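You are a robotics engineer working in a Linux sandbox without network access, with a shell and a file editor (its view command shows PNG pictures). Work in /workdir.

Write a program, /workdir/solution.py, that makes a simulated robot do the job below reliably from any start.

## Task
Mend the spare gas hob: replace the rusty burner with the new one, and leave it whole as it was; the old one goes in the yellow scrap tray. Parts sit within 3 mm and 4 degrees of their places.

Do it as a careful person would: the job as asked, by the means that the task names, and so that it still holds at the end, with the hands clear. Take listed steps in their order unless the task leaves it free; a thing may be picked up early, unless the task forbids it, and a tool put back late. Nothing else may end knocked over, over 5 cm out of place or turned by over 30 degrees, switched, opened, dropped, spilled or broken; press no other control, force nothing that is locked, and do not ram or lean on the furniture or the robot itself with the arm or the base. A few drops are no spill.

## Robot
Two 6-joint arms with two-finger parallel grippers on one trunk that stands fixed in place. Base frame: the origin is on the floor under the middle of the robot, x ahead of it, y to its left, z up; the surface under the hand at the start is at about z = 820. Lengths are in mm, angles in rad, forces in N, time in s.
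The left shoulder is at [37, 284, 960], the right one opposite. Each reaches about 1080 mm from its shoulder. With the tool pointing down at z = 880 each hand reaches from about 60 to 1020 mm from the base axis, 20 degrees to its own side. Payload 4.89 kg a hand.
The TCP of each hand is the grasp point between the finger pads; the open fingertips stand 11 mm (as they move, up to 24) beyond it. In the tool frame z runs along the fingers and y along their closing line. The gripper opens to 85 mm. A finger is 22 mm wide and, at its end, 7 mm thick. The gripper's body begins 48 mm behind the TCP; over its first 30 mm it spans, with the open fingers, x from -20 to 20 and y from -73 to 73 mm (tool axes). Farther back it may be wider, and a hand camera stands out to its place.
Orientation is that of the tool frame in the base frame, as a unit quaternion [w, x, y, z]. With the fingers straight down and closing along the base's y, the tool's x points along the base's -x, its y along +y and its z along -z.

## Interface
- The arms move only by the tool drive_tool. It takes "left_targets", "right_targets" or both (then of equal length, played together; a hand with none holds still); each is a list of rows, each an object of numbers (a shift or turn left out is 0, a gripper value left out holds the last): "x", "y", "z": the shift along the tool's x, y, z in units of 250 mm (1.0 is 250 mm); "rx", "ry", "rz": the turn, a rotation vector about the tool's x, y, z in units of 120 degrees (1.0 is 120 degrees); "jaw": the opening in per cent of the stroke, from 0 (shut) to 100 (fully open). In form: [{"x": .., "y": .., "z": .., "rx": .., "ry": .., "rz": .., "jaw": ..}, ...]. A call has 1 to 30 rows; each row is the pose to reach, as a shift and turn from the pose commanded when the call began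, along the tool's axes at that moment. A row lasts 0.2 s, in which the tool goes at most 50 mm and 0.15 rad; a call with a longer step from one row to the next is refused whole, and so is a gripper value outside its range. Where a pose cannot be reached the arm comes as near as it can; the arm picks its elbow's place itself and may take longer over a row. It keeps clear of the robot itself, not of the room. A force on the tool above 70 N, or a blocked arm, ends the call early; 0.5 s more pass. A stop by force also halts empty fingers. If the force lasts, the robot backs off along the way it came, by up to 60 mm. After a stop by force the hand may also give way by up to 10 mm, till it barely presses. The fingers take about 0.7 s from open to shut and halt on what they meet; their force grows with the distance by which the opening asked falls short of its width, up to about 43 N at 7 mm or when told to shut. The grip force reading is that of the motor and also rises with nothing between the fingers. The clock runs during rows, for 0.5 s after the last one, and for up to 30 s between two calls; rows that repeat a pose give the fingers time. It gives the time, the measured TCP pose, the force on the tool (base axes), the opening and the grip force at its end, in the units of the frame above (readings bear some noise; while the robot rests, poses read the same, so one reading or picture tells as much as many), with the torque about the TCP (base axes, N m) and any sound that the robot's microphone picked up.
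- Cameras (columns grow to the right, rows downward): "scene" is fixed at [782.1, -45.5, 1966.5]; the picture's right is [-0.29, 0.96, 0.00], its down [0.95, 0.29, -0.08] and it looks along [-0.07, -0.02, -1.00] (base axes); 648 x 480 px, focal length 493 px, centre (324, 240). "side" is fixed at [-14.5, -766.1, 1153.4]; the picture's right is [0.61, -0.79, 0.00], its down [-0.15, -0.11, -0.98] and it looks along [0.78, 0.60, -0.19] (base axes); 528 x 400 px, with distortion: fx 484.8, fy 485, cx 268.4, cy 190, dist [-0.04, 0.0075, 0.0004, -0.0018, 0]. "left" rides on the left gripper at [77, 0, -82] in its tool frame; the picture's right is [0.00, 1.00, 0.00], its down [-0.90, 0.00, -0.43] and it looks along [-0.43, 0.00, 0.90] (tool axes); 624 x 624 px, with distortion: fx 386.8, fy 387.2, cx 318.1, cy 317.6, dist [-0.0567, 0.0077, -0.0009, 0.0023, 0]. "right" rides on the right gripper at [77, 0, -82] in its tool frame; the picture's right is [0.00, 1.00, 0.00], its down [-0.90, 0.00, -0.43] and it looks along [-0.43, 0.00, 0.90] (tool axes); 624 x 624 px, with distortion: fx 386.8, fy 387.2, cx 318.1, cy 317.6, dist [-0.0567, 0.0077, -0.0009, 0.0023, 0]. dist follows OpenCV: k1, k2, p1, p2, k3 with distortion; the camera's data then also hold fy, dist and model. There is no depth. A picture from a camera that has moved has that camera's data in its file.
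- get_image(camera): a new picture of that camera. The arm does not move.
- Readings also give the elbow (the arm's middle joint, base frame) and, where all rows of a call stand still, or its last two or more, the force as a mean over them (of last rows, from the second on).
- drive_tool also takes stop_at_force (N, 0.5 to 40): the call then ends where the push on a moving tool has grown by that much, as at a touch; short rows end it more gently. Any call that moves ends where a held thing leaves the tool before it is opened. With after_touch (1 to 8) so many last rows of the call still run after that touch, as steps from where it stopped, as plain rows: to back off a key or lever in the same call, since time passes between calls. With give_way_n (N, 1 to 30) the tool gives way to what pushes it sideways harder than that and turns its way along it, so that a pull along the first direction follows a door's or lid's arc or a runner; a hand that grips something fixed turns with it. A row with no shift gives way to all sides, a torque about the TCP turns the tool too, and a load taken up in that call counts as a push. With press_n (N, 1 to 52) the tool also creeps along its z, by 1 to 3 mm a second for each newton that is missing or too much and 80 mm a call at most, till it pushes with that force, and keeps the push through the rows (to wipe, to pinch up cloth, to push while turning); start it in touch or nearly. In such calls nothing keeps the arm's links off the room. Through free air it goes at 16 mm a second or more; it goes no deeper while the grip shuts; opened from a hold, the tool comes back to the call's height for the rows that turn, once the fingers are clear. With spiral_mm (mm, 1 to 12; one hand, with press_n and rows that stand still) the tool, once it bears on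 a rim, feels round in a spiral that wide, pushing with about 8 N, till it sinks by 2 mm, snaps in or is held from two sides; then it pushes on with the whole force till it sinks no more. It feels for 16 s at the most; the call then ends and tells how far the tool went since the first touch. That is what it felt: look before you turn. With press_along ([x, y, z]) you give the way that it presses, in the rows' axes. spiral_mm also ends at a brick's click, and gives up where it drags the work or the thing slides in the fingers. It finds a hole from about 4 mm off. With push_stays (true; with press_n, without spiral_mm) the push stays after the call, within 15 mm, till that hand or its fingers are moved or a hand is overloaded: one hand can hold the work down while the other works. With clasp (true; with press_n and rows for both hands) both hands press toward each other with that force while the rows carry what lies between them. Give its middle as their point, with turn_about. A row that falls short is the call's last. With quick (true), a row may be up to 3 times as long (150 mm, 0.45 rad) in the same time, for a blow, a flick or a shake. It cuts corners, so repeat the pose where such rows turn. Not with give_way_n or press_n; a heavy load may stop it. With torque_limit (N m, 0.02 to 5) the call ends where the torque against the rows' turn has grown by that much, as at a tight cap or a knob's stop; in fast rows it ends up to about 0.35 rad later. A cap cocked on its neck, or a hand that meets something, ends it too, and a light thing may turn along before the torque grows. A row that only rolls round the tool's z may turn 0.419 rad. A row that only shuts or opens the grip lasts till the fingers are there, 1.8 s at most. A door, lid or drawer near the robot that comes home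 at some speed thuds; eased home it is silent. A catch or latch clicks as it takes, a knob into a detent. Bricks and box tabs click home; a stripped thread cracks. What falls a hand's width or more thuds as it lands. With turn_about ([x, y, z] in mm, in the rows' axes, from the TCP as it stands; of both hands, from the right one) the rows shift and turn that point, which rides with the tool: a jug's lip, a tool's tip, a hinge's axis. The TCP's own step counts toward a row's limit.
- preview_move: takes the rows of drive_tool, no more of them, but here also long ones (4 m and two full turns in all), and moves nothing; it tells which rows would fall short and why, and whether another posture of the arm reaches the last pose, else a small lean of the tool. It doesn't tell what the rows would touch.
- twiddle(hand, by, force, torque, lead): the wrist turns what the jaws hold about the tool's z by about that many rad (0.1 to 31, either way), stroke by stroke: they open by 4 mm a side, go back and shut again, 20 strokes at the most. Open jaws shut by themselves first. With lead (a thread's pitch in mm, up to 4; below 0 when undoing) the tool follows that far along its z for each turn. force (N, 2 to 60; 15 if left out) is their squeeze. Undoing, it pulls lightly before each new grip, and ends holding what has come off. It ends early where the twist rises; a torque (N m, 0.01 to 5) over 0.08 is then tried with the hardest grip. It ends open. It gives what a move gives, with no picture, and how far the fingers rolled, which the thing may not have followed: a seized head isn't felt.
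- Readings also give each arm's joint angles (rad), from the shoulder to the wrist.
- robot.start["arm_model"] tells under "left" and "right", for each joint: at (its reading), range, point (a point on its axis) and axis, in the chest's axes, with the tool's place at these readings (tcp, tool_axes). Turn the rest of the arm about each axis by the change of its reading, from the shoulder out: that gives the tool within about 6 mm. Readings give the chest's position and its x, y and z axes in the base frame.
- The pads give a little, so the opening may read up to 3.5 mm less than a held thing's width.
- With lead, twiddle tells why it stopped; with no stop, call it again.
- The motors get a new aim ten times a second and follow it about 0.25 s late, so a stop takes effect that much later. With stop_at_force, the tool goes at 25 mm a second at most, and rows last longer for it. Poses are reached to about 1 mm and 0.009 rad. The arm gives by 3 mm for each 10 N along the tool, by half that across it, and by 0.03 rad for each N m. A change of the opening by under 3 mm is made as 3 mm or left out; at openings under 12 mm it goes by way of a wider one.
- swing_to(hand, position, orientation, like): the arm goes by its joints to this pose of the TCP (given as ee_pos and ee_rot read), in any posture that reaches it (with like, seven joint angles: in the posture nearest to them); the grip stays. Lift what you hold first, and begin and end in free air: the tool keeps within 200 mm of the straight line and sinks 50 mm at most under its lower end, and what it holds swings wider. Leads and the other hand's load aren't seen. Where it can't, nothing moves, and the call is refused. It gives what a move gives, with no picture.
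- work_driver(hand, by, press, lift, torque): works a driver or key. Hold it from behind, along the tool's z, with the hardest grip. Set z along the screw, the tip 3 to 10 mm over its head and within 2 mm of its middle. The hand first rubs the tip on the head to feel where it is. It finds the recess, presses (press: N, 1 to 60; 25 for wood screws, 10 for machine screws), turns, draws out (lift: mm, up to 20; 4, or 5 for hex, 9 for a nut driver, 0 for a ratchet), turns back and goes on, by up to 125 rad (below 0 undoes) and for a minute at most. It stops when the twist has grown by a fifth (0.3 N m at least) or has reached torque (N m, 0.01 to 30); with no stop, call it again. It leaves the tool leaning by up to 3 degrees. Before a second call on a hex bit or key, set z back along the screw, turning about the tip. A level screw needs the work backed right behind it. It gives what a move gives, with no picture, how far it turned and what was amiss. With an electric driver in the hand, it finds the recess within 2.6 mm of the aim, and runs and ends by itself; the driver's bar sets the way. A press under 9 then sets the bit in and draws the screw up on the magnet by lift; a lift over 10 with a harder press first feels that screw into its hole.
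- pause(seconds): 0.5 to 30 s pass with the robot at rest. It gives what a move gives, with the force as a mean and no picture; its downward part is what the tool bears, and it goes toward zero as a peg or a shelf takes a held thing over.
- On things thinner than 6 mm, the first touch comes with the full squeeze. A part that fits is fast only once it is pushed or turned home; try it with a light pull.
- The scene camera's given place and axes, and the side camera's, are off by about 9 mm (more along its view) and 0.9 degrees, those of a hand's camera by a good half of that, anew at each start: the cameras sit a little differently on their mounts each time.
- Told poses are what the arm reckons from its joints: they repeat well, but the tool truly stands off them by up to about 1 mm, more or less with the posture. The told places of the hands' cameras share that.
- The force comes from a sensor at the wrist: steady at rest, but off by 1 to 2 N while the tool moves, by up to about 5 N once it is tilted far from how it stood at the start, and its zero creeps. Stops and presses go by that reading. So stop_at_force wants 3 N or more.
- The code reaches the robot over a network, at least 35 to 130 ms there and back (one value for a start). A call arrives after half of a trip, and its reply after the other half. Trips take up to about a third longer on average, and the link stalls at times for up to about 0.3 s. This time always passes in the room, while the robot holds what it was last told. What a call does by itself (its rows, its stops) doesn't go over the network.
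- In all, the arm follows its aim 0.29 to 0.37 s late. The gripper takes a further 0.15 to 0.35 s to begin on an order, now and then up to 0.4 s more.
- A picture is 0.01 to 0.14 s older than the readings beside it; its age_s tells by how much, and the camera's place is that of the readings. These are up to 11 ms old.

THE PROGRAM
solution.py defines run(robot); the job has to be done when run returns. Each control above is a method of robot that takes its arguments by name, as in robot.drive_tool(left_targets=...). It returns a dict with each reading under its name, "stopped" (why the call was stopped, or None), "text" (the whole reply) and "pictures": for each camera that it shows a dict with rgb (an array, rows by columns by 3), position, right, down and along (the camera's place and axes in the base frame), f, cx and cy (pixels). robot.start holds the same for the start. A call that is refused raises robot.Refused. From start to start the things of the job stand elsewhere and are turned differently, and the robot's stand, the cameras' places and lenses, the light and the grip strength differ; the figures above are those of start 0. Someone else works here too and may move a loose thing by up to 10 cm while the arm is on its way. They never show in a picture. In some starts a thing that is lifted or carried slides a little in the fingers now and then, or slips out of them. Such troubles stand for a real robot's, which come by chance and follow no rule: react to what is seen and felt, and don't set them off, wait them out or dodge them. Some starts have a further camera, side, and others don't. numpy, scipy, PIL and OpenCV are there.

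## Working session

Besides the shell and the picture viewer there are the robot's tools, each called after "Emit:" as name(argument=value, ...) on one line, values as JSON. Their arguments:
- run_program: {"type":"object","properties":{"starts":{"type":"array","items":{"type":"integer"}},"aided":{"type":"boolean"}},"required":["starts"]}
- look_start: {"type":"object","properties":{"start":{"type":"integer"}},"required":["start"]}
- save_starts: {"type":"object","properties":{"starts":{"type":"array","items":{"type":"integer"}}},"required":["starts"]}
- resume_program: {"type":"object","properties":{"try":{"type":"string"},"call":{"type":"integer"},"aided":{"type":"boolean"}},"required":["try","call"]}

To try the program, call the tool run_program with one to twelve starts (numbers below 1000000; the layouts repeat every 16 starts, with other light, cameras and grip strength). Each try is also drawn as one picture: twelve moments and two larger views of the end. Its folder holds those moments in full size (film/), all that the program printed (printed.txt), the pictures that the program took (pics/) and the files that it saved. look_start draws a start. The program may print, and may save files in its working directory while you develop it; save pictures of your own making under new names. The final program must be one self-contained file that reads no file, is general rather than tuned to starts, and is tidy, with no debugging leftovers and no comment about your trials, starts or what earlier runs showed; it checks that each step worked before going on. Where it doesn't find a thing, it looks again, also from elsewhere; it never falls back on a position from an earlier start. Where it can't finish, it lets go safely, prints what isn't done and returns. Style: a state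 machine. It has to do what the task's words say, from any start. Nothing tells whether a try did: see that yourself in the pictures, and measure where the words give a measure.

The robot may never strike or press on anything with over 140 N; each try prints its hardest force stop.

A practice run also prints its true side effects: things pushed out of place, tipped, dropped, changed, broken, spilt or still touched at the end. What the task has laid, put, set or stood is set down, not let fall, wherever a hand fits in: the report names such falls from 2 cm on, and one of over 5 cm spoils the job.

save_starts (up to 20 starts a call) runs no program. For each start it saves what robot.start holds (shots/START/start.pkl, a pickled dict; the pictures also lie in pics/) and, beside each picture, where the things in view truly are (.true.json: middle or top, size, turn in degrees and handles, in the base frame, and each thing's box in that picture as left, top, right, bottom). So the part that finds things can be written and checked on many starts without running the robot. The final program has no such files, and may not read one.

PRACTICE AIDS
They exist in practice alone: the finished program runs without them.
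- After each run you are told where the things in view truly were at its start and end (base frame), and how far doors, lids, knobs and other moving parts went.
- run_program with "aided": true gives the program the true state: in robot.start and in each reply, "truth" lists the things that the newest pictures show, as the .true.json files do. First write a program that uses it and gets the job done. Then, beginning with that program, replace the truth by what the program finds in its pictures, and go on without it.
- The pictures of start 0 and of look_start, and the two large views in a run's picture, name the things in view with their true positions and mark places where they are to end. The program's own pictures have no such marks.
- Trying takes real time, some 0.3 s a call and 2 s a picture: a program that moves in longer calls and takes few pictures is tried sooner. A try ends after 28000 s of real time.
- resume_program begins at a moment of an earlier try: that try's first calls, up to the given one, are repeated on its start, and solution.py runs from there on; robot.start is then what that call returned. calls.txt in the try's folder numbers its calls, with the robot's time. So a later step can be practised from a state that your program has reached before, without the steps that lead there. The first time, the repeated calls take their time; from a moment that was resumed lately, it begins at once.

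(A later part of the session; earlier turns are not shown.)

```bash
cd /workdir; ls; ls dev runs; cat dev/base.py; cat dev/aided_full.py
```

```text
dev
pics
runs
shots
solution.py
start0
dev:
aided_full.py
base.py
cam.py
geo.py
mont.py
prof.py
prong.py

runs:
002_start0
003_start0
004_start0
005_start0
006_start0
006_start3
006_start4
006_start6
006_start7
006_start8
007_start16
007_start17
007_start18
007_start19
007_start20
007_start21
007_start22
007_start23
007_start24
007_start25
008_start19
008_start24
import math, time
import numpy as np
import cv2
from scipy.spatial.transform import Rotation as Rot

DOWN = np.array([[-1.0, 0, 0], [0, 1, 0], [0, 0, -1]])
def rz(a): return Rot.from_rotvec([0, 0, a]).as_matrix()
def ry(a): return Rot.from_rotvec([0, a, 0]).as_matrix()
def rx(a): return Rot.from_rotvec([a, 0, 0]).as_matrix()
def quat_mat(q): return Rot.from_quat([q[1], q[2], q[3], q[0]]).as_matrix()
def mat_quat(R):
    q = Rot.from_matrix(R).as_quat(); return [float(q[3]), float(q[0]), float(q[1]), float(q[2])]
def down(yaw=0.0, pitch=0.0):
    return rz(math.radians(yaw)) @ ry(math.radians(pitch)) @ DOWN

class Arm:
    def __init__(s, robot, side):
        s.r, s.side = robot, side
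        s.take(robot.start); s.sync()
    def take(s, o):
        s.o = o
        s.pos = np.array(o[s.side + '_ee_pos'], float); s.rot = quat_mat(o[s.side + '_ee_rot'])
        s.force = np.array(o[s.side + '_force'], float); s.width = o[s.side + '_grip_width']
        s.moment = np.array(o[s.side + '_moment'], float)
    def sync(s): s.cp, s.cr = s.pos.copy(), s.rot.copy()
    def rows(s, p, R, step, turn, jaw):
        d = s.cr.T @ (p - s.cp); w = Rot.from_matrix(s.cr.T @ R).as_rotvec()
        n = max(1, math.ceil(np.linalg.norm(d) / step), math.ceil(np.linalg.norm(w) / turn))
        return d, w, n
    def go(s, p=None, R=None, step=40, turn=0.12, jaw=None, hold=0, **kw):
        p = s.cp if p is None else np.array(p, float); R = s.cr if R is None else R
        while True:
            d, w, n = s.rows(p, R, step, turn, jaw)
            m = min(n, 30 - hold); rows = []
            for i in list(range(1, m + 1)) + [m] * hold:
                a = d * i / n / 250; b = w * i / n / math.radians(120)
                row = dict(x=a[0], y=a[1], z=a[2], rx=b[0], ry=b[1], rz=b[2])
                if jaw is not None: row['jaw'] = min(100, max(0, jaw / 0.85))
                rows.append({k: float(v) for k, v in row.items()})
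            o = s.r.drive_tool(**{s.side + '_targets': rows}, **kw); s.take(o)
            if o['stopped']:
                if "row's line" in o['stopped']:
                    u = s.cr @ d / np.linalg.norm(d); s.cp = s.cp + u * (u @ (s.pos - s.cp))
                else: s.sync()
                return o
            s.cp = s.cp + s.cr @ d * m / n; s.cr = s.cr @ Rot.from_rotvec(w * m / n).as_matrix()
            if np.linalg.norm(s.cp - s.pos) > 3 and np.linalg.norm(s.force) < 8:
                print('   SHORT', s.cp, s.pos); s.sync()
            if m == n: return o
    def rel(s, d, **kw): return s.go(s.cp + np.array(d, float), **kw)
    def pic(s): return s.r.get_image(camera=s.side)['pictures'][s.side]
    def show(s, tag=''):
        print(tag, s.side, 'pos', s.pos.round(1), 'err', (s.pos-s.cp).round(1), np.degrees(Rot.from_matrix(s.rot@s.cr.T).as_rotvec()).round(2), 'F', s.force, 'M', s.moment, 'w', s.width, 'gf', s.o[s.side+'_gripper_force'], 'stop', (s.o['stopped'] or '')[8:70], 't', s.o['clock'])

def stretch(side, p, R):
    base = np.array([60.0, 420.0 if side == 'left' else -420.0, 960.0])
    W = np.array(p) - 242.1 * R[:, 2] - base
    d = math.hypot(W[0], W[1]); s = 1 if side == 'right' else -1
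    a = math.atan2(W[1], W[0]) - s * math.asin(134.0 / d)
    u = np.array([math.cos(a), math.sin(a), 0]); n = np.array([-u[1], u[0], 0])
    ax = np.cross(R[:, 2], n); ax /= np.linalg.norm(ax)
    if ax @ u < 0: ax = -ax
    Q = W - 100 * ax
    return math.hypot(Q @ u, Q[2])
def lean(yaw, tilt, toward):
    t = math.radians(toward)
    return Rot.from_rotvec(math.radians(tilt) * np.array([math.sin(t), -math.cos(t), 0])).as_matrix() @ down(yaw)
def view(arm, target, dist, yaw, pitch=0, **kw):
    R = down(yaw, -pitch)
    p = np.array(target, float) - R @ (np.array([77, 0, -82]) + dist * np.array([-0.43, 0, 0.903]))
    s = stretch(arm.side, p, R)
    if s > 812: print('too far', p.round(), yaw, pitch, s); return None
    arm.go(p, R, **kw); return arm.pic()
def truth(o): return {t['name']: t for t in o.get('truth', [])}
def tshow(robot, *names):
    T = truth(robot.get_image(camera='scene'))
    for n, t in T.items():
        if not names or any(k in n for k in names): print('   T', n, t.get('centre'), t.get('yaw'), t.get('tilt'), t.get('foot_top_z'))
    return T
def tip(w): return 10.7 + math.sqrt(57.15**2 - (w / 2 - 4.9)**2) - 43.04
def pol(r, a): return np.array([r * math.cos(math.radians(a)), r * math.sin(math.radians(a)), 0])
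def Z(p, z): return np.array([p[0], p[1], z], float)
def settle(A, robot, tag=''):
    A.take(robot.pause(seconds=0.6)); A.show(tag)
import math, time
import numpy as np
import cv2
from scipy.spatial.transform import Rotation as Rot

DOWN = np.array([[-1.0, 0, 0], [0, 1, 0], [0, 0, -1]])
def rz(a): return Rot.from_rotvec([0, 0, a]).as_matrix()
def ry(a): return Rot.from_rotvec([0, a, 0]).as_matrix()
def rx(a): return Rot.from_rotvec([a, 0, 0]).as_matrix()
def quat_mat(q): return Rot.from_quat([q[1], q[2], q[3], q[0]]).as_matrix()
def mat_quat(R):
    q = Rot.from_matrix(R).as_quat(); return [float(q[3]), float(q[0]), float(q[1]), float(q[2])]
def down(yaw=0.0, pitch=0.0):
    return rz(math.radians(yaw)) @ ry(math.radians(pitch)) @ DOWN

class Arm:
    def __init__(s, robot, side):
        s.r, s.side = robot, side
        s.take(robot.start); s.sync()
    def take(s, o):
        s.o = o
        s.pos = np.array(o[s.side + '_ee_pos'], float); s.rot = quat_mat(o[s.side + '_ee_rot'])
        s.force = np.array(o[s.side + '_force'], float); s.width = o[s.side + '_grip_width']
        s.moment = np.array(o[s.side + '_moment'], float)
    def sync(s): s.cp, s.cr = s.pos.copy(), s.rot.copy()
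    def rows(s, p, R, step, turn, jaw):
        d = s.cr.T @ (p - s.cp); w = Rot.from_matrix(s.cr.T @ R).as_rotvec()
        n = max(1, math.ceil(np.linalg.norm(d) / step), math.ceil(np.linalg.norm(w) / turn))
        return d, w, n
    def go(s, p=None, R=None, step=40, turn=0.12, jaw=None, hold=0, **kw):
        p = s.cp if p is None else np.array(p, float); R = s.cr if R is None else R
        while True:
            d, w, n = s.rows(p, R, step, turn, jaw)
            m = min(n, 30 - hold); rows = []
            for i in list(range(1, m + 1)) + [m] * hold:
                a = d * i / n / 250; b = w * i / n / math.radians(120)
                row = dict(x=a[0], y=a[1], z=a[2], rx=b[0], ry=b[1], rz=b[2])
                if jaw is not None: row['jaw'] = min(100, max(0, jaw / 0.85))
                rows.append({k: float(v) for k, v in row.items()})
            o = s.r.drive_tool(**{s.side + '_targets': rows}, **kw); s.take(o)
            if o['stopped']:
                if "row's line" in o['stopped']:
                    u = s.cr @ d / np.linalg.norm(d); s.cp = s.cp + u * (u @ (s.pos - s.cp))
                else: s.sync()
                return o
            s.cp = s.cp + s.cr @ d * m / n; s.cr = s.cr @ Rot.from_rotvec(w * m / n).as_matrix()
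            if np.linalg.norm(s.cp - s.pos) > 3 and np.linalg.norm(s.force) < 8:
                print('   SHORT', s.cp, s.pos); s.sync()
            if m == n: return o
    def rel(s, d, **kw): return s.go(s.cp + np.array(d, float), **kw)
    def pic(s): return s.r.get_image(camera=s.side)['pictures'][s.side]
    def show(s, tag=''):
        print(tag, s.side, 'pos', s.pos.round(1), 'err', (s.pos-s.cp).round(1), np.degrees(Rot.from_matrix(s.rot@s.cr.T).as_rotvec()).round(2), 'F', s.force, 'M', s.moment, 'w', s.width, 'gf', s.o[s.side+'_gripper_force'], 'stop', (s.o['stopped'] or '')[8:70], 't', s.o['clock'])

def stretch(side, p, R):
    base = np.array([60.0, 420.0 if side == 'left' else -420.0, 960.0])
    W = np.array(p) - 242.1 * R[:, 2] - base
    d = math.hypot(W[0], W[1]); s = 1 if side == 'right' else -1
    a = math.atan2(W[1], W[0]) - s * math.asin(134.0 / d)
    u = np.array([math.cos(a), math.sin(a), 0]); n = np.array([-u[1], u[0], 0])
    ax = np.cross(R[:, 2], n); ax /= np.linalg.norm(ax)
    if ax @ u < 0: ax = -ax
    Q = W - 100 * ax
    return math.hypot(Q @ u, Q[2])
def lean(yaw, tilt, toward):
    t = math.radians(toward)
    return Rot.from_rotvec(math.radians(tilt) * np.array([math.sin(t), -math.cos(t), 0])).as_matrix() @ down(yaw)
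def view(arm, target, dist, yaw, pitch=0, **kw):
    R = down(yaw, -pitch)
    p = np.array(target, float) - R @ (np.array([77, 0, -82]) + dist * np.array([-0.43, 0, 0.903]))
    s = stretch(arm.side, p, R)
    if s > 812: print('too far', p.round(), yaw, pitch, s); return None
    arm.go(p, R, **kw); return arm.pic()
def truth(o): return {t['name']: t for t in o.get('truth', [])}
def tshow(robot, *names):
    T = truth(robot.get_image(camera='scene'))
    for n, t in T.items():
        if not names or any(k in n for k in names): print('   T', n, t.get('centre'), t.get('yaw'), t.get('tilt'), t.get('foot_top_z'))
    return T
def tip(w): return 10.7 + math.sqrt(57.15**2 - (w / 2 - 4.9)**2) - 43.04
def pol(r, a): return np.array([r * math.cos(math.radians(a)), r * math.sin(math.radians(a)), 0])
def Z(p, z): return np.array([p[0], p[1], z], float)
def settle(A, robot, tag=''):
    A.take(robot.pause(seconds=0.6)); A.show(tag)
class Lost(Exception): pass
def run(robot):
    try: job(robot)
    except Lost as e: print('LOST', e)
def job(robot):
    L, R = Arm(robot, 'left'), Arm(robot, 'right')
    T0 = truth(robot.start)
    H = Z(T0['drip bowl']['centre'], 894.6)
    def tr(name): return truth(robot.get_image(camera='scene')).get(name)
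    last = {n: t.get('centre') for n, t in T0.items()}
    def where(A, name):
        t = truth(robot.get_image(camera=A.side)).get(name) or tr(name)
        if np.linalg.norm(np.array(t['centre']) - last[name]) > 8: print('MOVED', name, last[name], t['centre'])
        return np.array(t['centre'])
    def rel(A, name):
        t = truth(robot.get_image(camera=A.side)).get(name) or tr(name)
        return np.array(t['centre']) - A.pos, t['tilt'], t['yaw']
    def carry(A, name, Rm, gp, w, path, zdown):
        A.go(gp + [0, 0, 40], Rm, jaw=w); where(A, name); A.go(gp, step=12); A.go(jaw=0, hold=2); d0, t0, y0 = rel(A, name); log = ''
        for i, (p, st) in enumerate(path):
            o = A.go(p, step=st)
            if o['stopped']:
                robot.pause(seconds=1); A.pic(); t = tr(name); raise Lost(f"{name} leg {i} t{o['clock']} {o['stopped'][8:60]} at {A.pos.round()} -> {t and t['centre']} tilt {t and t['tilt']}")
            d, t, y = rel(A, name)
            if np.abs(d - d0).max() > 1.8 or t > t0 + 1: log += f' leg{i} {(d - d0).round()} tilt {t} yaw {y - y0} t{A.o["clock"]};'; d0, t0 = d, t
        A.go(Z(A.cp, zdown), step=2, stop_at_force=7); A.go(jaw=w, hold=2); A.rel([0, 0, 45])
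        t = tr(name) or truth(robot.get_image(camera=A.side)).get(name); last[name] = t['centre']
        print(name[:6], t['centre'], t['tilt'], t['yaw'], log)
    def tiltfor(A, ps, yaw):
        for t in range(0, 40, 5):
            if all(stretch(A.side, p, down(yaw, -t)) < 808 for p in ps): return t
        return 99
    R.go([600, -200, 1050], down(20, 0))
    g = H + pol(62, -135); P = H + [-115, -720, 0] + pol(62, -135)
    carry(R, 'pan support', down(45), Z(g, 943), 30, [(Z(g, 985), 8), ([P[0] - 10, g[1], 985], 20), ([P[0] - 10, P[1], 985], 25), (Z(P, 890), 15)], 860)
    print('grip', R.o['right_gripper_force'])
    R.go(Z(R.cp, 990)); C = H + [-105, 105, 0]; zc = 910.3 + tip(54)
    R.go(Z(H + [-60, -30, 0], 990), down(25))
    R.go(Z(H, 958), jaw=68); R.go(Z(H, zc), step=10); R.go(jaw=0, hold=2); R.go(jaw=68, hold=2)
    R.rel([0, 0, 1e-3])
    def capcarry(a, b, za, zb):
        R.go(Z(a, 958), down(25), jaw=68); where(R, 'flame cap'); R.go(Z(a, za), step=10); R.go(jaw=0, hold=2)
        for i, (p, st) in enumerate([(Z(a, zc + 12), 6), (Z(b, zc + 12), 15)]):
            o = R.go(p, step=st)
            if o['stopped']:
                robot.pause(seconds=1); R.pic(); t = tr('flame cap'); raise Lost(f"cap leg {i} t{o['clock']} at {R.pos.round()} -> {t}")
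        d, t, y = rel(R, 'flame cap')
        R.go(Z(b, zb - 6), step=2, stop_at_force=4); R.go(jaw=68, hold=2); R.go(Z(b, 958))
        t2 = truth(robot.get_image(camera='right'))['flame cap']; last['flame cap'] = t2['centre']; print('cap', t2['centre'], t2['tilt'], d.round(), t)
    capcarry(H, C, zc, zc - 8.5)
    g = H + pol(84, -135); B = H + [-125, -500, 0] + pol(84, -135)
    carry(R, 'drip bowl', down(-45), Z(g, 923), 24, [(Z(g, 972), 6), ([B[0], g[1] - 60, 972], 20), (Z(B, 972), 25), (Z(B, 880), 15)], 850)
    R.go(Z(R.cp, 990)); R.go(Z(H + [-60, -30, 0], 990), down(25), jaw=76)
    T = H + [-110, -310, 0]; zb = 882 + tip(58)
    carry(R, 'rusty burner', down(25), Z(H, zb), 76, [(Z(H, zb + 56), 6), (Z(H + [-90, -110, 0], zb + 56), 25), (Z(T, zb + 56), 25), (Z(T, zb - 15), 15)], zb - 40)
    R.go(Z(R.cp, 1000)); R.go([560, -400, 1050])
    A = L
    N = np.array(tr('new burner')['centre']); yaw = math.degrees(math.atan2(H[1] - 420, H[0] - 60)) + 8
    t = tiltfor(L, [Z(N, 970), Z(H, 965)], yaw)
    if t > 25: A = R; yaw = 25; t = tiltfor(R, [Z(N, 970), Z(H, 965)], yaw)
    Rm = down(yaw, -t); A.go(Z(N, 970), Rm, jaw=76); N = where(A, 'new burner')
    off = -Rm[:, 2] * (tip(58) - 14); zg = 28.5 - 13
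    gp = N + [0, 0, zg] + off; hp = Z(H, 880.3 + zg) + off
    carry(A, 'new burner', Rm, gp, 76, [(Z(gp, hp[2] + 56), 8), (hp + [0, 0, 56], 22), (hp + [0, 0, 24], 8)], hp[2] - 5)
    if A is L: L.go(Z(L.cp, 965)); L.go([550, 250, 1100], down(0))
    R.go([600, -400, 1000], down(-45))
    Bc = where(R, 'drip bowl'); B = Bc + pol(84, -135); R.go(Z(B, 950))
    carry(R, 'drip bowl', down(-45), Z(B, 860.5), 24, [(Z(B, 972), 10), ([B[0], g[1] - 60, 972], 25), (Z(g, 972), 20), (Z(g, 950), 8)], 915)
    capcarry(where(R, 'flame cap'), H, zc - 8.5, zc)
    R.go(Z(H + [-60, -30, 0], 990)); R.go(Z(P, 990), down(45)); P = where(R, 'pan support') + pol(62, -135); g = H + pol(62, -135)
    carry(R, 'pan support', down(45), Z(P, 868.5), 30, [(Z(P + [-10, 0, 0], 985), 10), ([P[0] - 10, g[1], 985], 25), (Z(g, 985), 20), (Z(g, 965), 8)], 935)
```

```bash
cd /workdir; cat dev/cam.py dev/geo.py dev/mont.py; ls shots/0 shots/0/pics; cat shots/0/pics/*scene.true.json
```

```text
import numpy as np, cv2, json, pickle
from PIL import Image
def load(path):
    c=json.load(open(path.replace('.png','.json')))
    c={k:(np.array(v,float) if isinstance(v,list) else v) for k,v in c.items()}
    c['rgb']=np.array(Image.open(path).convert('RGB')); return c
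def project(c,P):
    P=np.asarray(P,float); d=P-c['position']
    z=d@c['along']; x=d@c['right']/z; y=d@c['down']/z
    if c.get('dist') is not None:
        k1,k2,p1,p2,k3=c['dist']; r2=x*x+y*y; k=1+k1*r2+k2*r2*r2+k3*r2**3
        x,y=x*k+2*p1*x*y+p2*(r2+2*x*x), y*k+p1*(r2+2*y*y)+2*p2*x*y
    return np.stack([c['cx']+c['f']*x,c['cy']+c.get('fy',c['f'])*y],-1)
def ortho(c,x0,x1,y0,y1,z,s):
    X,Y=np.meshgrid(np.arange(x1,x0,-s),np.arange(y1,y0,-s),indexing='ij')
    uv=project(c,np.stack([X,Y,np.full_like(X,z,dtype=float)],-1)).astype(np.float32)
    return cv2.remap(c['rgb'],uv[...,0],uv[...,1],cv2.INTER_CUBIC)
from cam import *
import glob
from scipy.spatial.transform import Rotation as Rot
from scipy.optimize import least_squares
from scipy.ndimage import map_coordinates
def corr(c,he):
    R=np.stack([c['right'],c['down'],c['along']],1); U,_,V=np.linalg.svd(R); R=U@V
    d=dict(c); d['position']=c['position']+R@he[:3]; R=R@Rot.from_rotvec(he[3:6]).as_matrix()
    d['right'],d['down'],d['along']=R.T; return d
def grad(c,s=0.8):
    if 'g' not in c:
        I=np.sqrt(c['rgb'].astype(np.float32)+4); I=cv2.GaussianBlur(I,(0,0),s)
        c['g']=(cv2.Sobel(I,-1,1,0)/8,cv2.Sobel(I,-1,0,1)/8)
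    return c['g']
def resp(c,uv,n):
    gx,gy=grad(c); m=uv.astype(np.float32).reshape(len(uv),-1,2)
    a=cv2.remap(gx,m[...,0],m[...,1],cv2.INTER_LINEAR); b=cv2.remap(gy,m[...,0],m[...,1],cv2.INTER_LINEAR)
    return np.linalg.norm(a*n[:,None,0,None]+b*n[:,None,1,None],axis=-1)
def normals(c,P,T):
    uv=project(c,P); t=project(c,P+T*0.1)-uv; t/=np.linalg.norm(t,axis=1)[:,None]
    return uv,np.stack([t[:,1],-t[:,0]],1)
def search(c,P,T,rad):
    uv,n=normals(c,P,T); s=np.arange(-rad,rad+.01,.25)
    r=resp(c,uv[:,None]+s[None,:,None]*n[:,None],n); k=r.argmax(1)
    ok=(k>0)&(k<len(s)-1)&(r.max(1)>0.25)&(uv.min(1)>8)&(uv.max(1)<616)
    return uv+s[k][:,None]*n,n,ok
def circ(C,r,z,n=120):
    a=np.linspace(0,2*np.pi,n,endpoint=False)
    return np.stack([C[0]+r*np.cos(a),C[1]+r*np.sin(a),z+0*a],1),np.stack([-np.sin(a),np.cos(a),0*a],1)
def square(C,h,z,n=30):
    s=np.linspace(-.93,.93,n)*h; P=[];T=[]
    for u in ([1,0],[0,1],[-1,0],[0,-1]):
        v=np.array([-u[1],u[0],0]); P.append(np.array([C[0]+u[0]*h,C[1]+u[1]*h,z])+s[:,None]*v); T.append(np.tile(v,(n,1)))
    return np.vstack(P),np.vstack(T).astype(float)
if __name__=='__main__':
    A=[load(f) for f in sorted(glob.glob('../runs/003_start0/pics/*right.png'))[1:14]]
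    B=[load(f'../runs/005_start0/pics/{k}_right.png') for k in ['101','103','105','108','133','135','138','140']]
    for c in A+B: grad(c)
    def edges(x,c,isB):
        C=x[6:8]; E=[square(C,x[9],x[8])]
        if isB: E.append(circ(C,x[10],x[8]))
        return np.vstack([e[0] for e in E]),np.vstack([e[1] for e in E])
    x=np.array([0,0,0,0,0,0,801,-50,895,140,68.])
    for rad in [14,10,6,4,3,2,2]:
        obs=[]
        for c in A+B:
            isB=any(c is b for b in B)
            q,n,ok=search(corr(c,x[:6]),*edges(x,c,isB),rad); obs.append((c,isB,q,n,ok))
        def res(x): return np.concatenate([(((project(corr(c,x[:6]),edges(x,c,b)[0])-q)*n).sum(1))[ok] for c,b,q,n,ok in obs])
        r=least_squares(res,x,loss='cauchy',f_scale=max(.5,rad/6),x_scale=[1,1,1,.003,.003,.003,1,1,1,1,1]); x=r.x
        print(rad,x[:3].round(2),np.degrees(x[3:6]).round(2),x[6:].round(2),np.median(abs(r.fun)).round(2),len(r.fun))
    np.save('/tmp/he0.npy',x)
import sys
from PIL import Image, ImageDraw
def mont(files, out, cols=3, size=624, rot=0):
    n=len(files); rows=(n+cols-1)//cols
    W=Image.new('RGB',(size*min(cols,n),size*rows))
    for i,f in enumerate(files):
        im=Image.open(f).convert('RGB')
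        if rot: im=im.rotate(rot)
        k=size/max(im.size); im=im.resize((int(im.size[0]*k),int(im.size[1]*k)),Image.LANCZOS)
        ImageDraw.Draw(im).text((4,4),'/'.join(f.split('/')[-3::2]),fill=(0,255,0))
        W.paste(im,((i%cols)*size,(i//cols)*size))
    W.save(out)
if __name__=='__main__':
    mont(sys.argv[5:],sys.argv[1],int(sys.argv[2]),int(sys.argv[3]),int(sys.argv[4]))
shots/0:
pics
start.pkl

shots/0/pics:
000_left.json
000_left.png
000_left.true.json
000_right.json
000_right.png
000_right.true.json
000_scene.json
000_scene.png
000_scene.true.json
000_side.json
000_side.png
000_side.true.json
{"time_s": 0.0, "things": [{"name": "new burner", "centre": [885.0, 248.0, 848.0], "size": [80.0, 80.0, 57.0], "yaw": 116.0, "tilt": 0, "foot_top_z": [820.0, 877.0], "box": [415, 345, 450, 381]}, {"name": "drip bowl", "centre": [801.0, -50.0, 895.0], "size": [172.0, 172.0, 25.0], "yaw": -90.0, "tilt": 0, "foot_top_z": [883.0, 908.0], "box": [278, 249, 358, 329]}, {"name": "flame cap", "centre": [801.0, -50.0, 911.0], "size": [54.0, 54.0, 16.0], "yaw": -90.0, "tilt": 0, "foot_top_z": [903.0, 920.0], "box": [305, 276, 330, 302]}, {"name": "pan support", "centre": [801.0, -50.0, 915.0], "size": [192.0, 192.0, 41.0], "yaw": -90.0, "tilt": 0, "foot_top_z": [895.0, 936.0], "box": [273, 245, 362, 334]}, {"name": "rusty burner", "centre": [801.0, -50.0, 880.0], "size": [80.0, 80.0, 57.0], "yaw": -90.0, "tilt": 0, "foot_top_z": [852.0, 909.0], "box": [303, 274, 333, 304]}, {"name": "yellow scrap tray", "top": [691.0, -360.0, 824.0], "size": [136.0, 110.0], "yaw": -90.0}, {"name": "wooden block", "centre": [676.0, 260.0, 832.0], "size": [75.0, 75.0, 24.0], "yaw": -90.0, "tilt": 0, "foot_top_z": [820.0, 844.0], "box": [441, 256, 483, 297]}, {"name": "scrap tray", "centre":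 [691.0, -360.0, 835.0], "size": [150.0, 125.0, 30.0], "yaw": -90.0, "tilt": 0, "foot_top_z": [820.0, 850.0], "box": [166, 169, 242, 237]}, {"name": "spare hob knob", "centre": [652.0, -120.0, 860.0], "moves": "turns", "axis": [-1.0, 0.0, 0.0], "pivot": [660.0, -120.0, 860.0], "now": 0.0, "shut_open": [0.0, 90.0], "box": [300, 210, 315, 221]}, {"name": "gas hob leaflet", "centre": [882.0, -424.0, 953.0], "size": [420.0, 193.0, 265.0], "yaw": -92.0, "tilt": 0, "foot_top_z": [820.0, 1085.0], "box": [0, 205, 254, 344]}]}
```

```bash
cd /workdir; python dev/mont.py /tmp/m.png 4 480 0 $(for i in 0 1 2 3 4 5 6 7 8 9 10 11 12 13 14 15; do echo shots/$i/pics/000_scene.png; done); python dev/mont.py /tmp/m2.png 3 624 180 runs/003_start0/pics/*right.png; ls runs/003_start0/pics runs/004_start0/pics runs/005_start0/pics runs/002_start0/pics | grep -v json | tr '\n' ' '; ls runs/005_start0
```

```text
runs/002_start0/pics: 000_left.png 000_right.png 000_scene.png 000_side.png 002_right.png 004_right.png 007_right.png 010_left.png 013_left.png 015_left.png 017_left.png 021_left.png 023_left.png 027_left.png 029_left.png  runs/003_start0/pics: 000_left.png 000_right.png 000_scene.png 000_side.png 003_right.png 006_right.png 008_right.png 011_right.png 013_right.png 015_right.png 018_right.png 020_right.png 023_right.png 025_right.png 027_right.png 030_right.png 032_right.png 036_right.png 042_right.png 048_right.png 054_right.png 060_right.png 066_right.png 072_scene.png  runs/004_start0/pics: 000_left.png 000_right.png 000_scene.png 000_side.png 003_right.png 006_right.png 009_right.png 013_right.png 014_scene.png 019_right.png 020_scene.png 024_right.png 027_right.png 028_scene.png 031_right.png 034_right.png 036_right.png 040_right.png 043_right.png 045_right.png 047_right.png 050_right.png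 052_right.png 055_right.png 056_scene.png 058_right.png 063_right.png 065_right.png 066_scene.png 069_right.png 072_right.png 074_right.png  runs/005_start0/pics: 000_left.png 000_right.png 000_scene.png 000_side.png 010_scene.png 012_scene.png 015_scene.png 017_scene.png 025_scene.png 031_right.png 034_right.png 037_right.png 038_scene.png 040_right.png 045_right.png 047_right.png 048_scene.png 051_right.png 053_right.png 056_right.png 058_right.png 061_right.png 063_right.png 069_right.png 072_right.png 075_right.png 076_scene.png 080_right.png 082_scene.png 087_right.png 089_scene.png 092_right.png 095_right.png 097_right.png 101_right.png 103_right.png 105_right.png 108_right.png 110_right.png 112_right.png 116_right.png 117_scene.png 119_right.png 121_right.png 127_right.png 129_right.png 130_scene.png 133_right.png 135_right.png 138_right.png 140_right.png calls.txt
film
film.png
pics
printed.txt
solution.py
```

View /tmp/m.png

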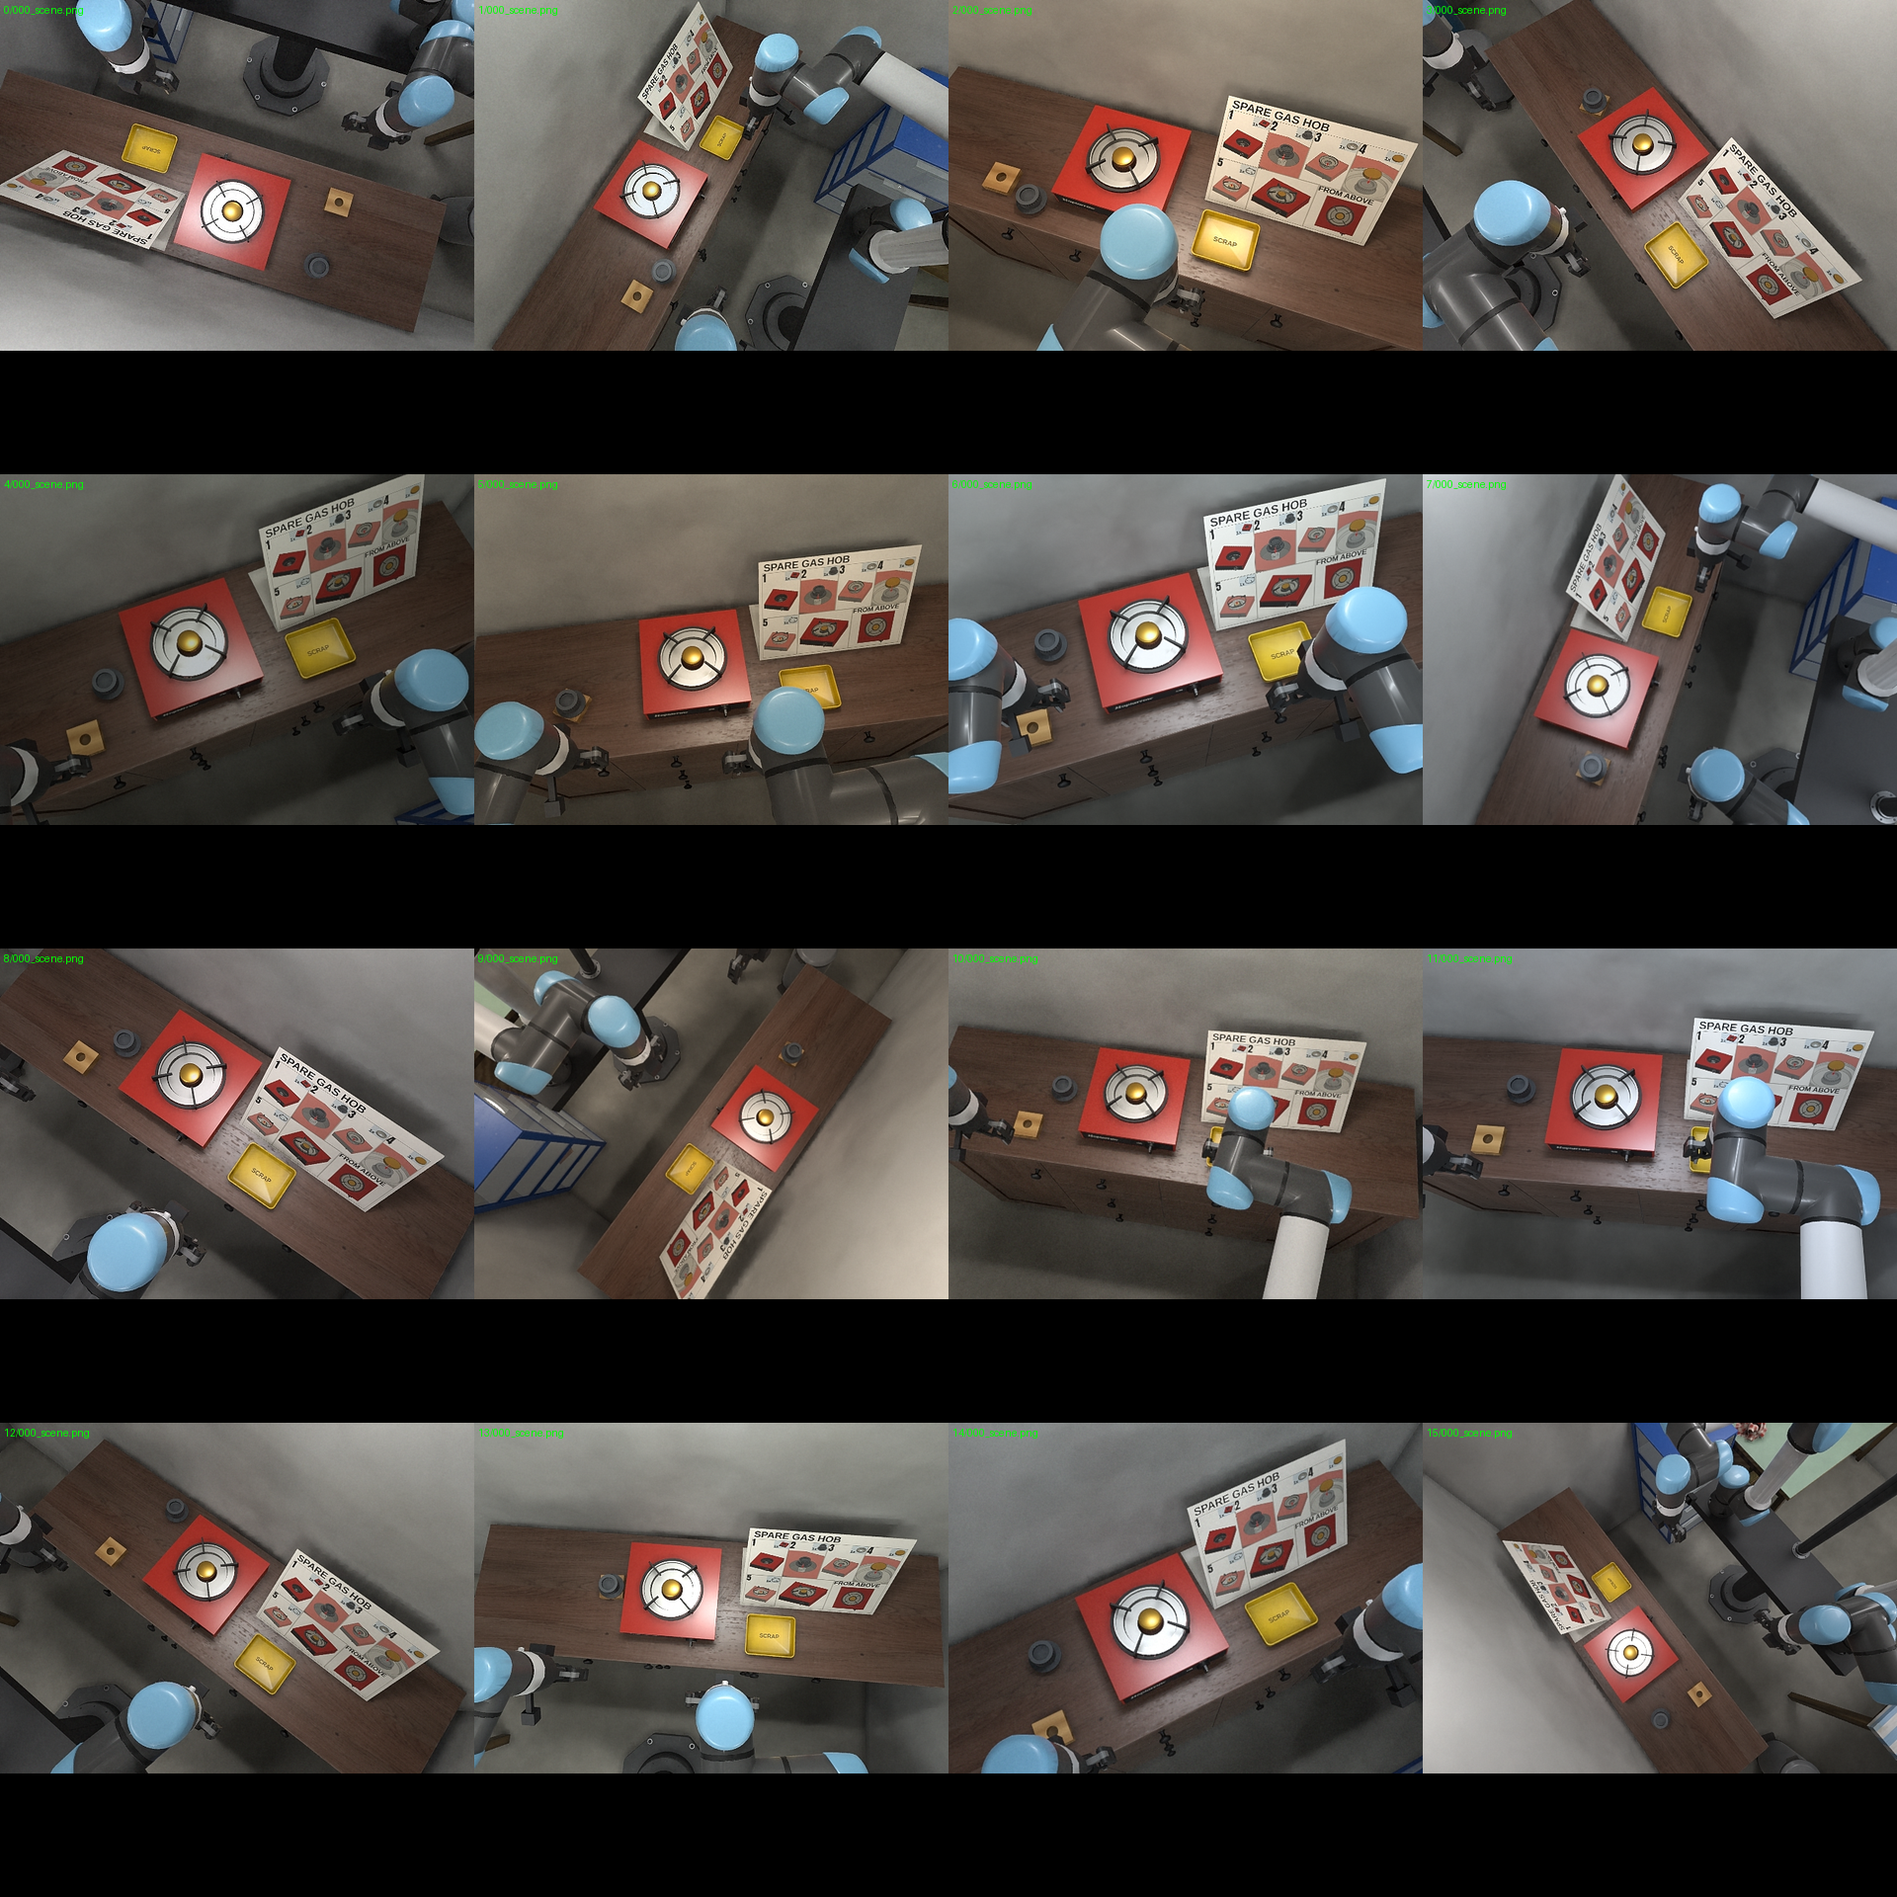

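View /tmp/m2.png

```text
read_image /tmp/m2.png failed: ret.returncode=1, ret.stderr=b'convert: the picture is 1872x4368 pixels; each side may be at most 4096\n'
```

```bash
cd /workdir; P=runs/005_start0/pics; python dev/mont.py /tmp/m2.png 4 480 180 runs/003_start0/pics/{003,008,020,030}_right.png runs/004_start0/pics/{009,013,019,027}_right.png $P/{031,037,051,056,069,075,087,092,101,110,116,133}_right.png; python dev/mont.py /tmp/m3.png 4 480 180 runs/002_start0/pics/*left.png runs/004_start0/pics/{063,069,072}_right.png
```

```text
(no output)
```

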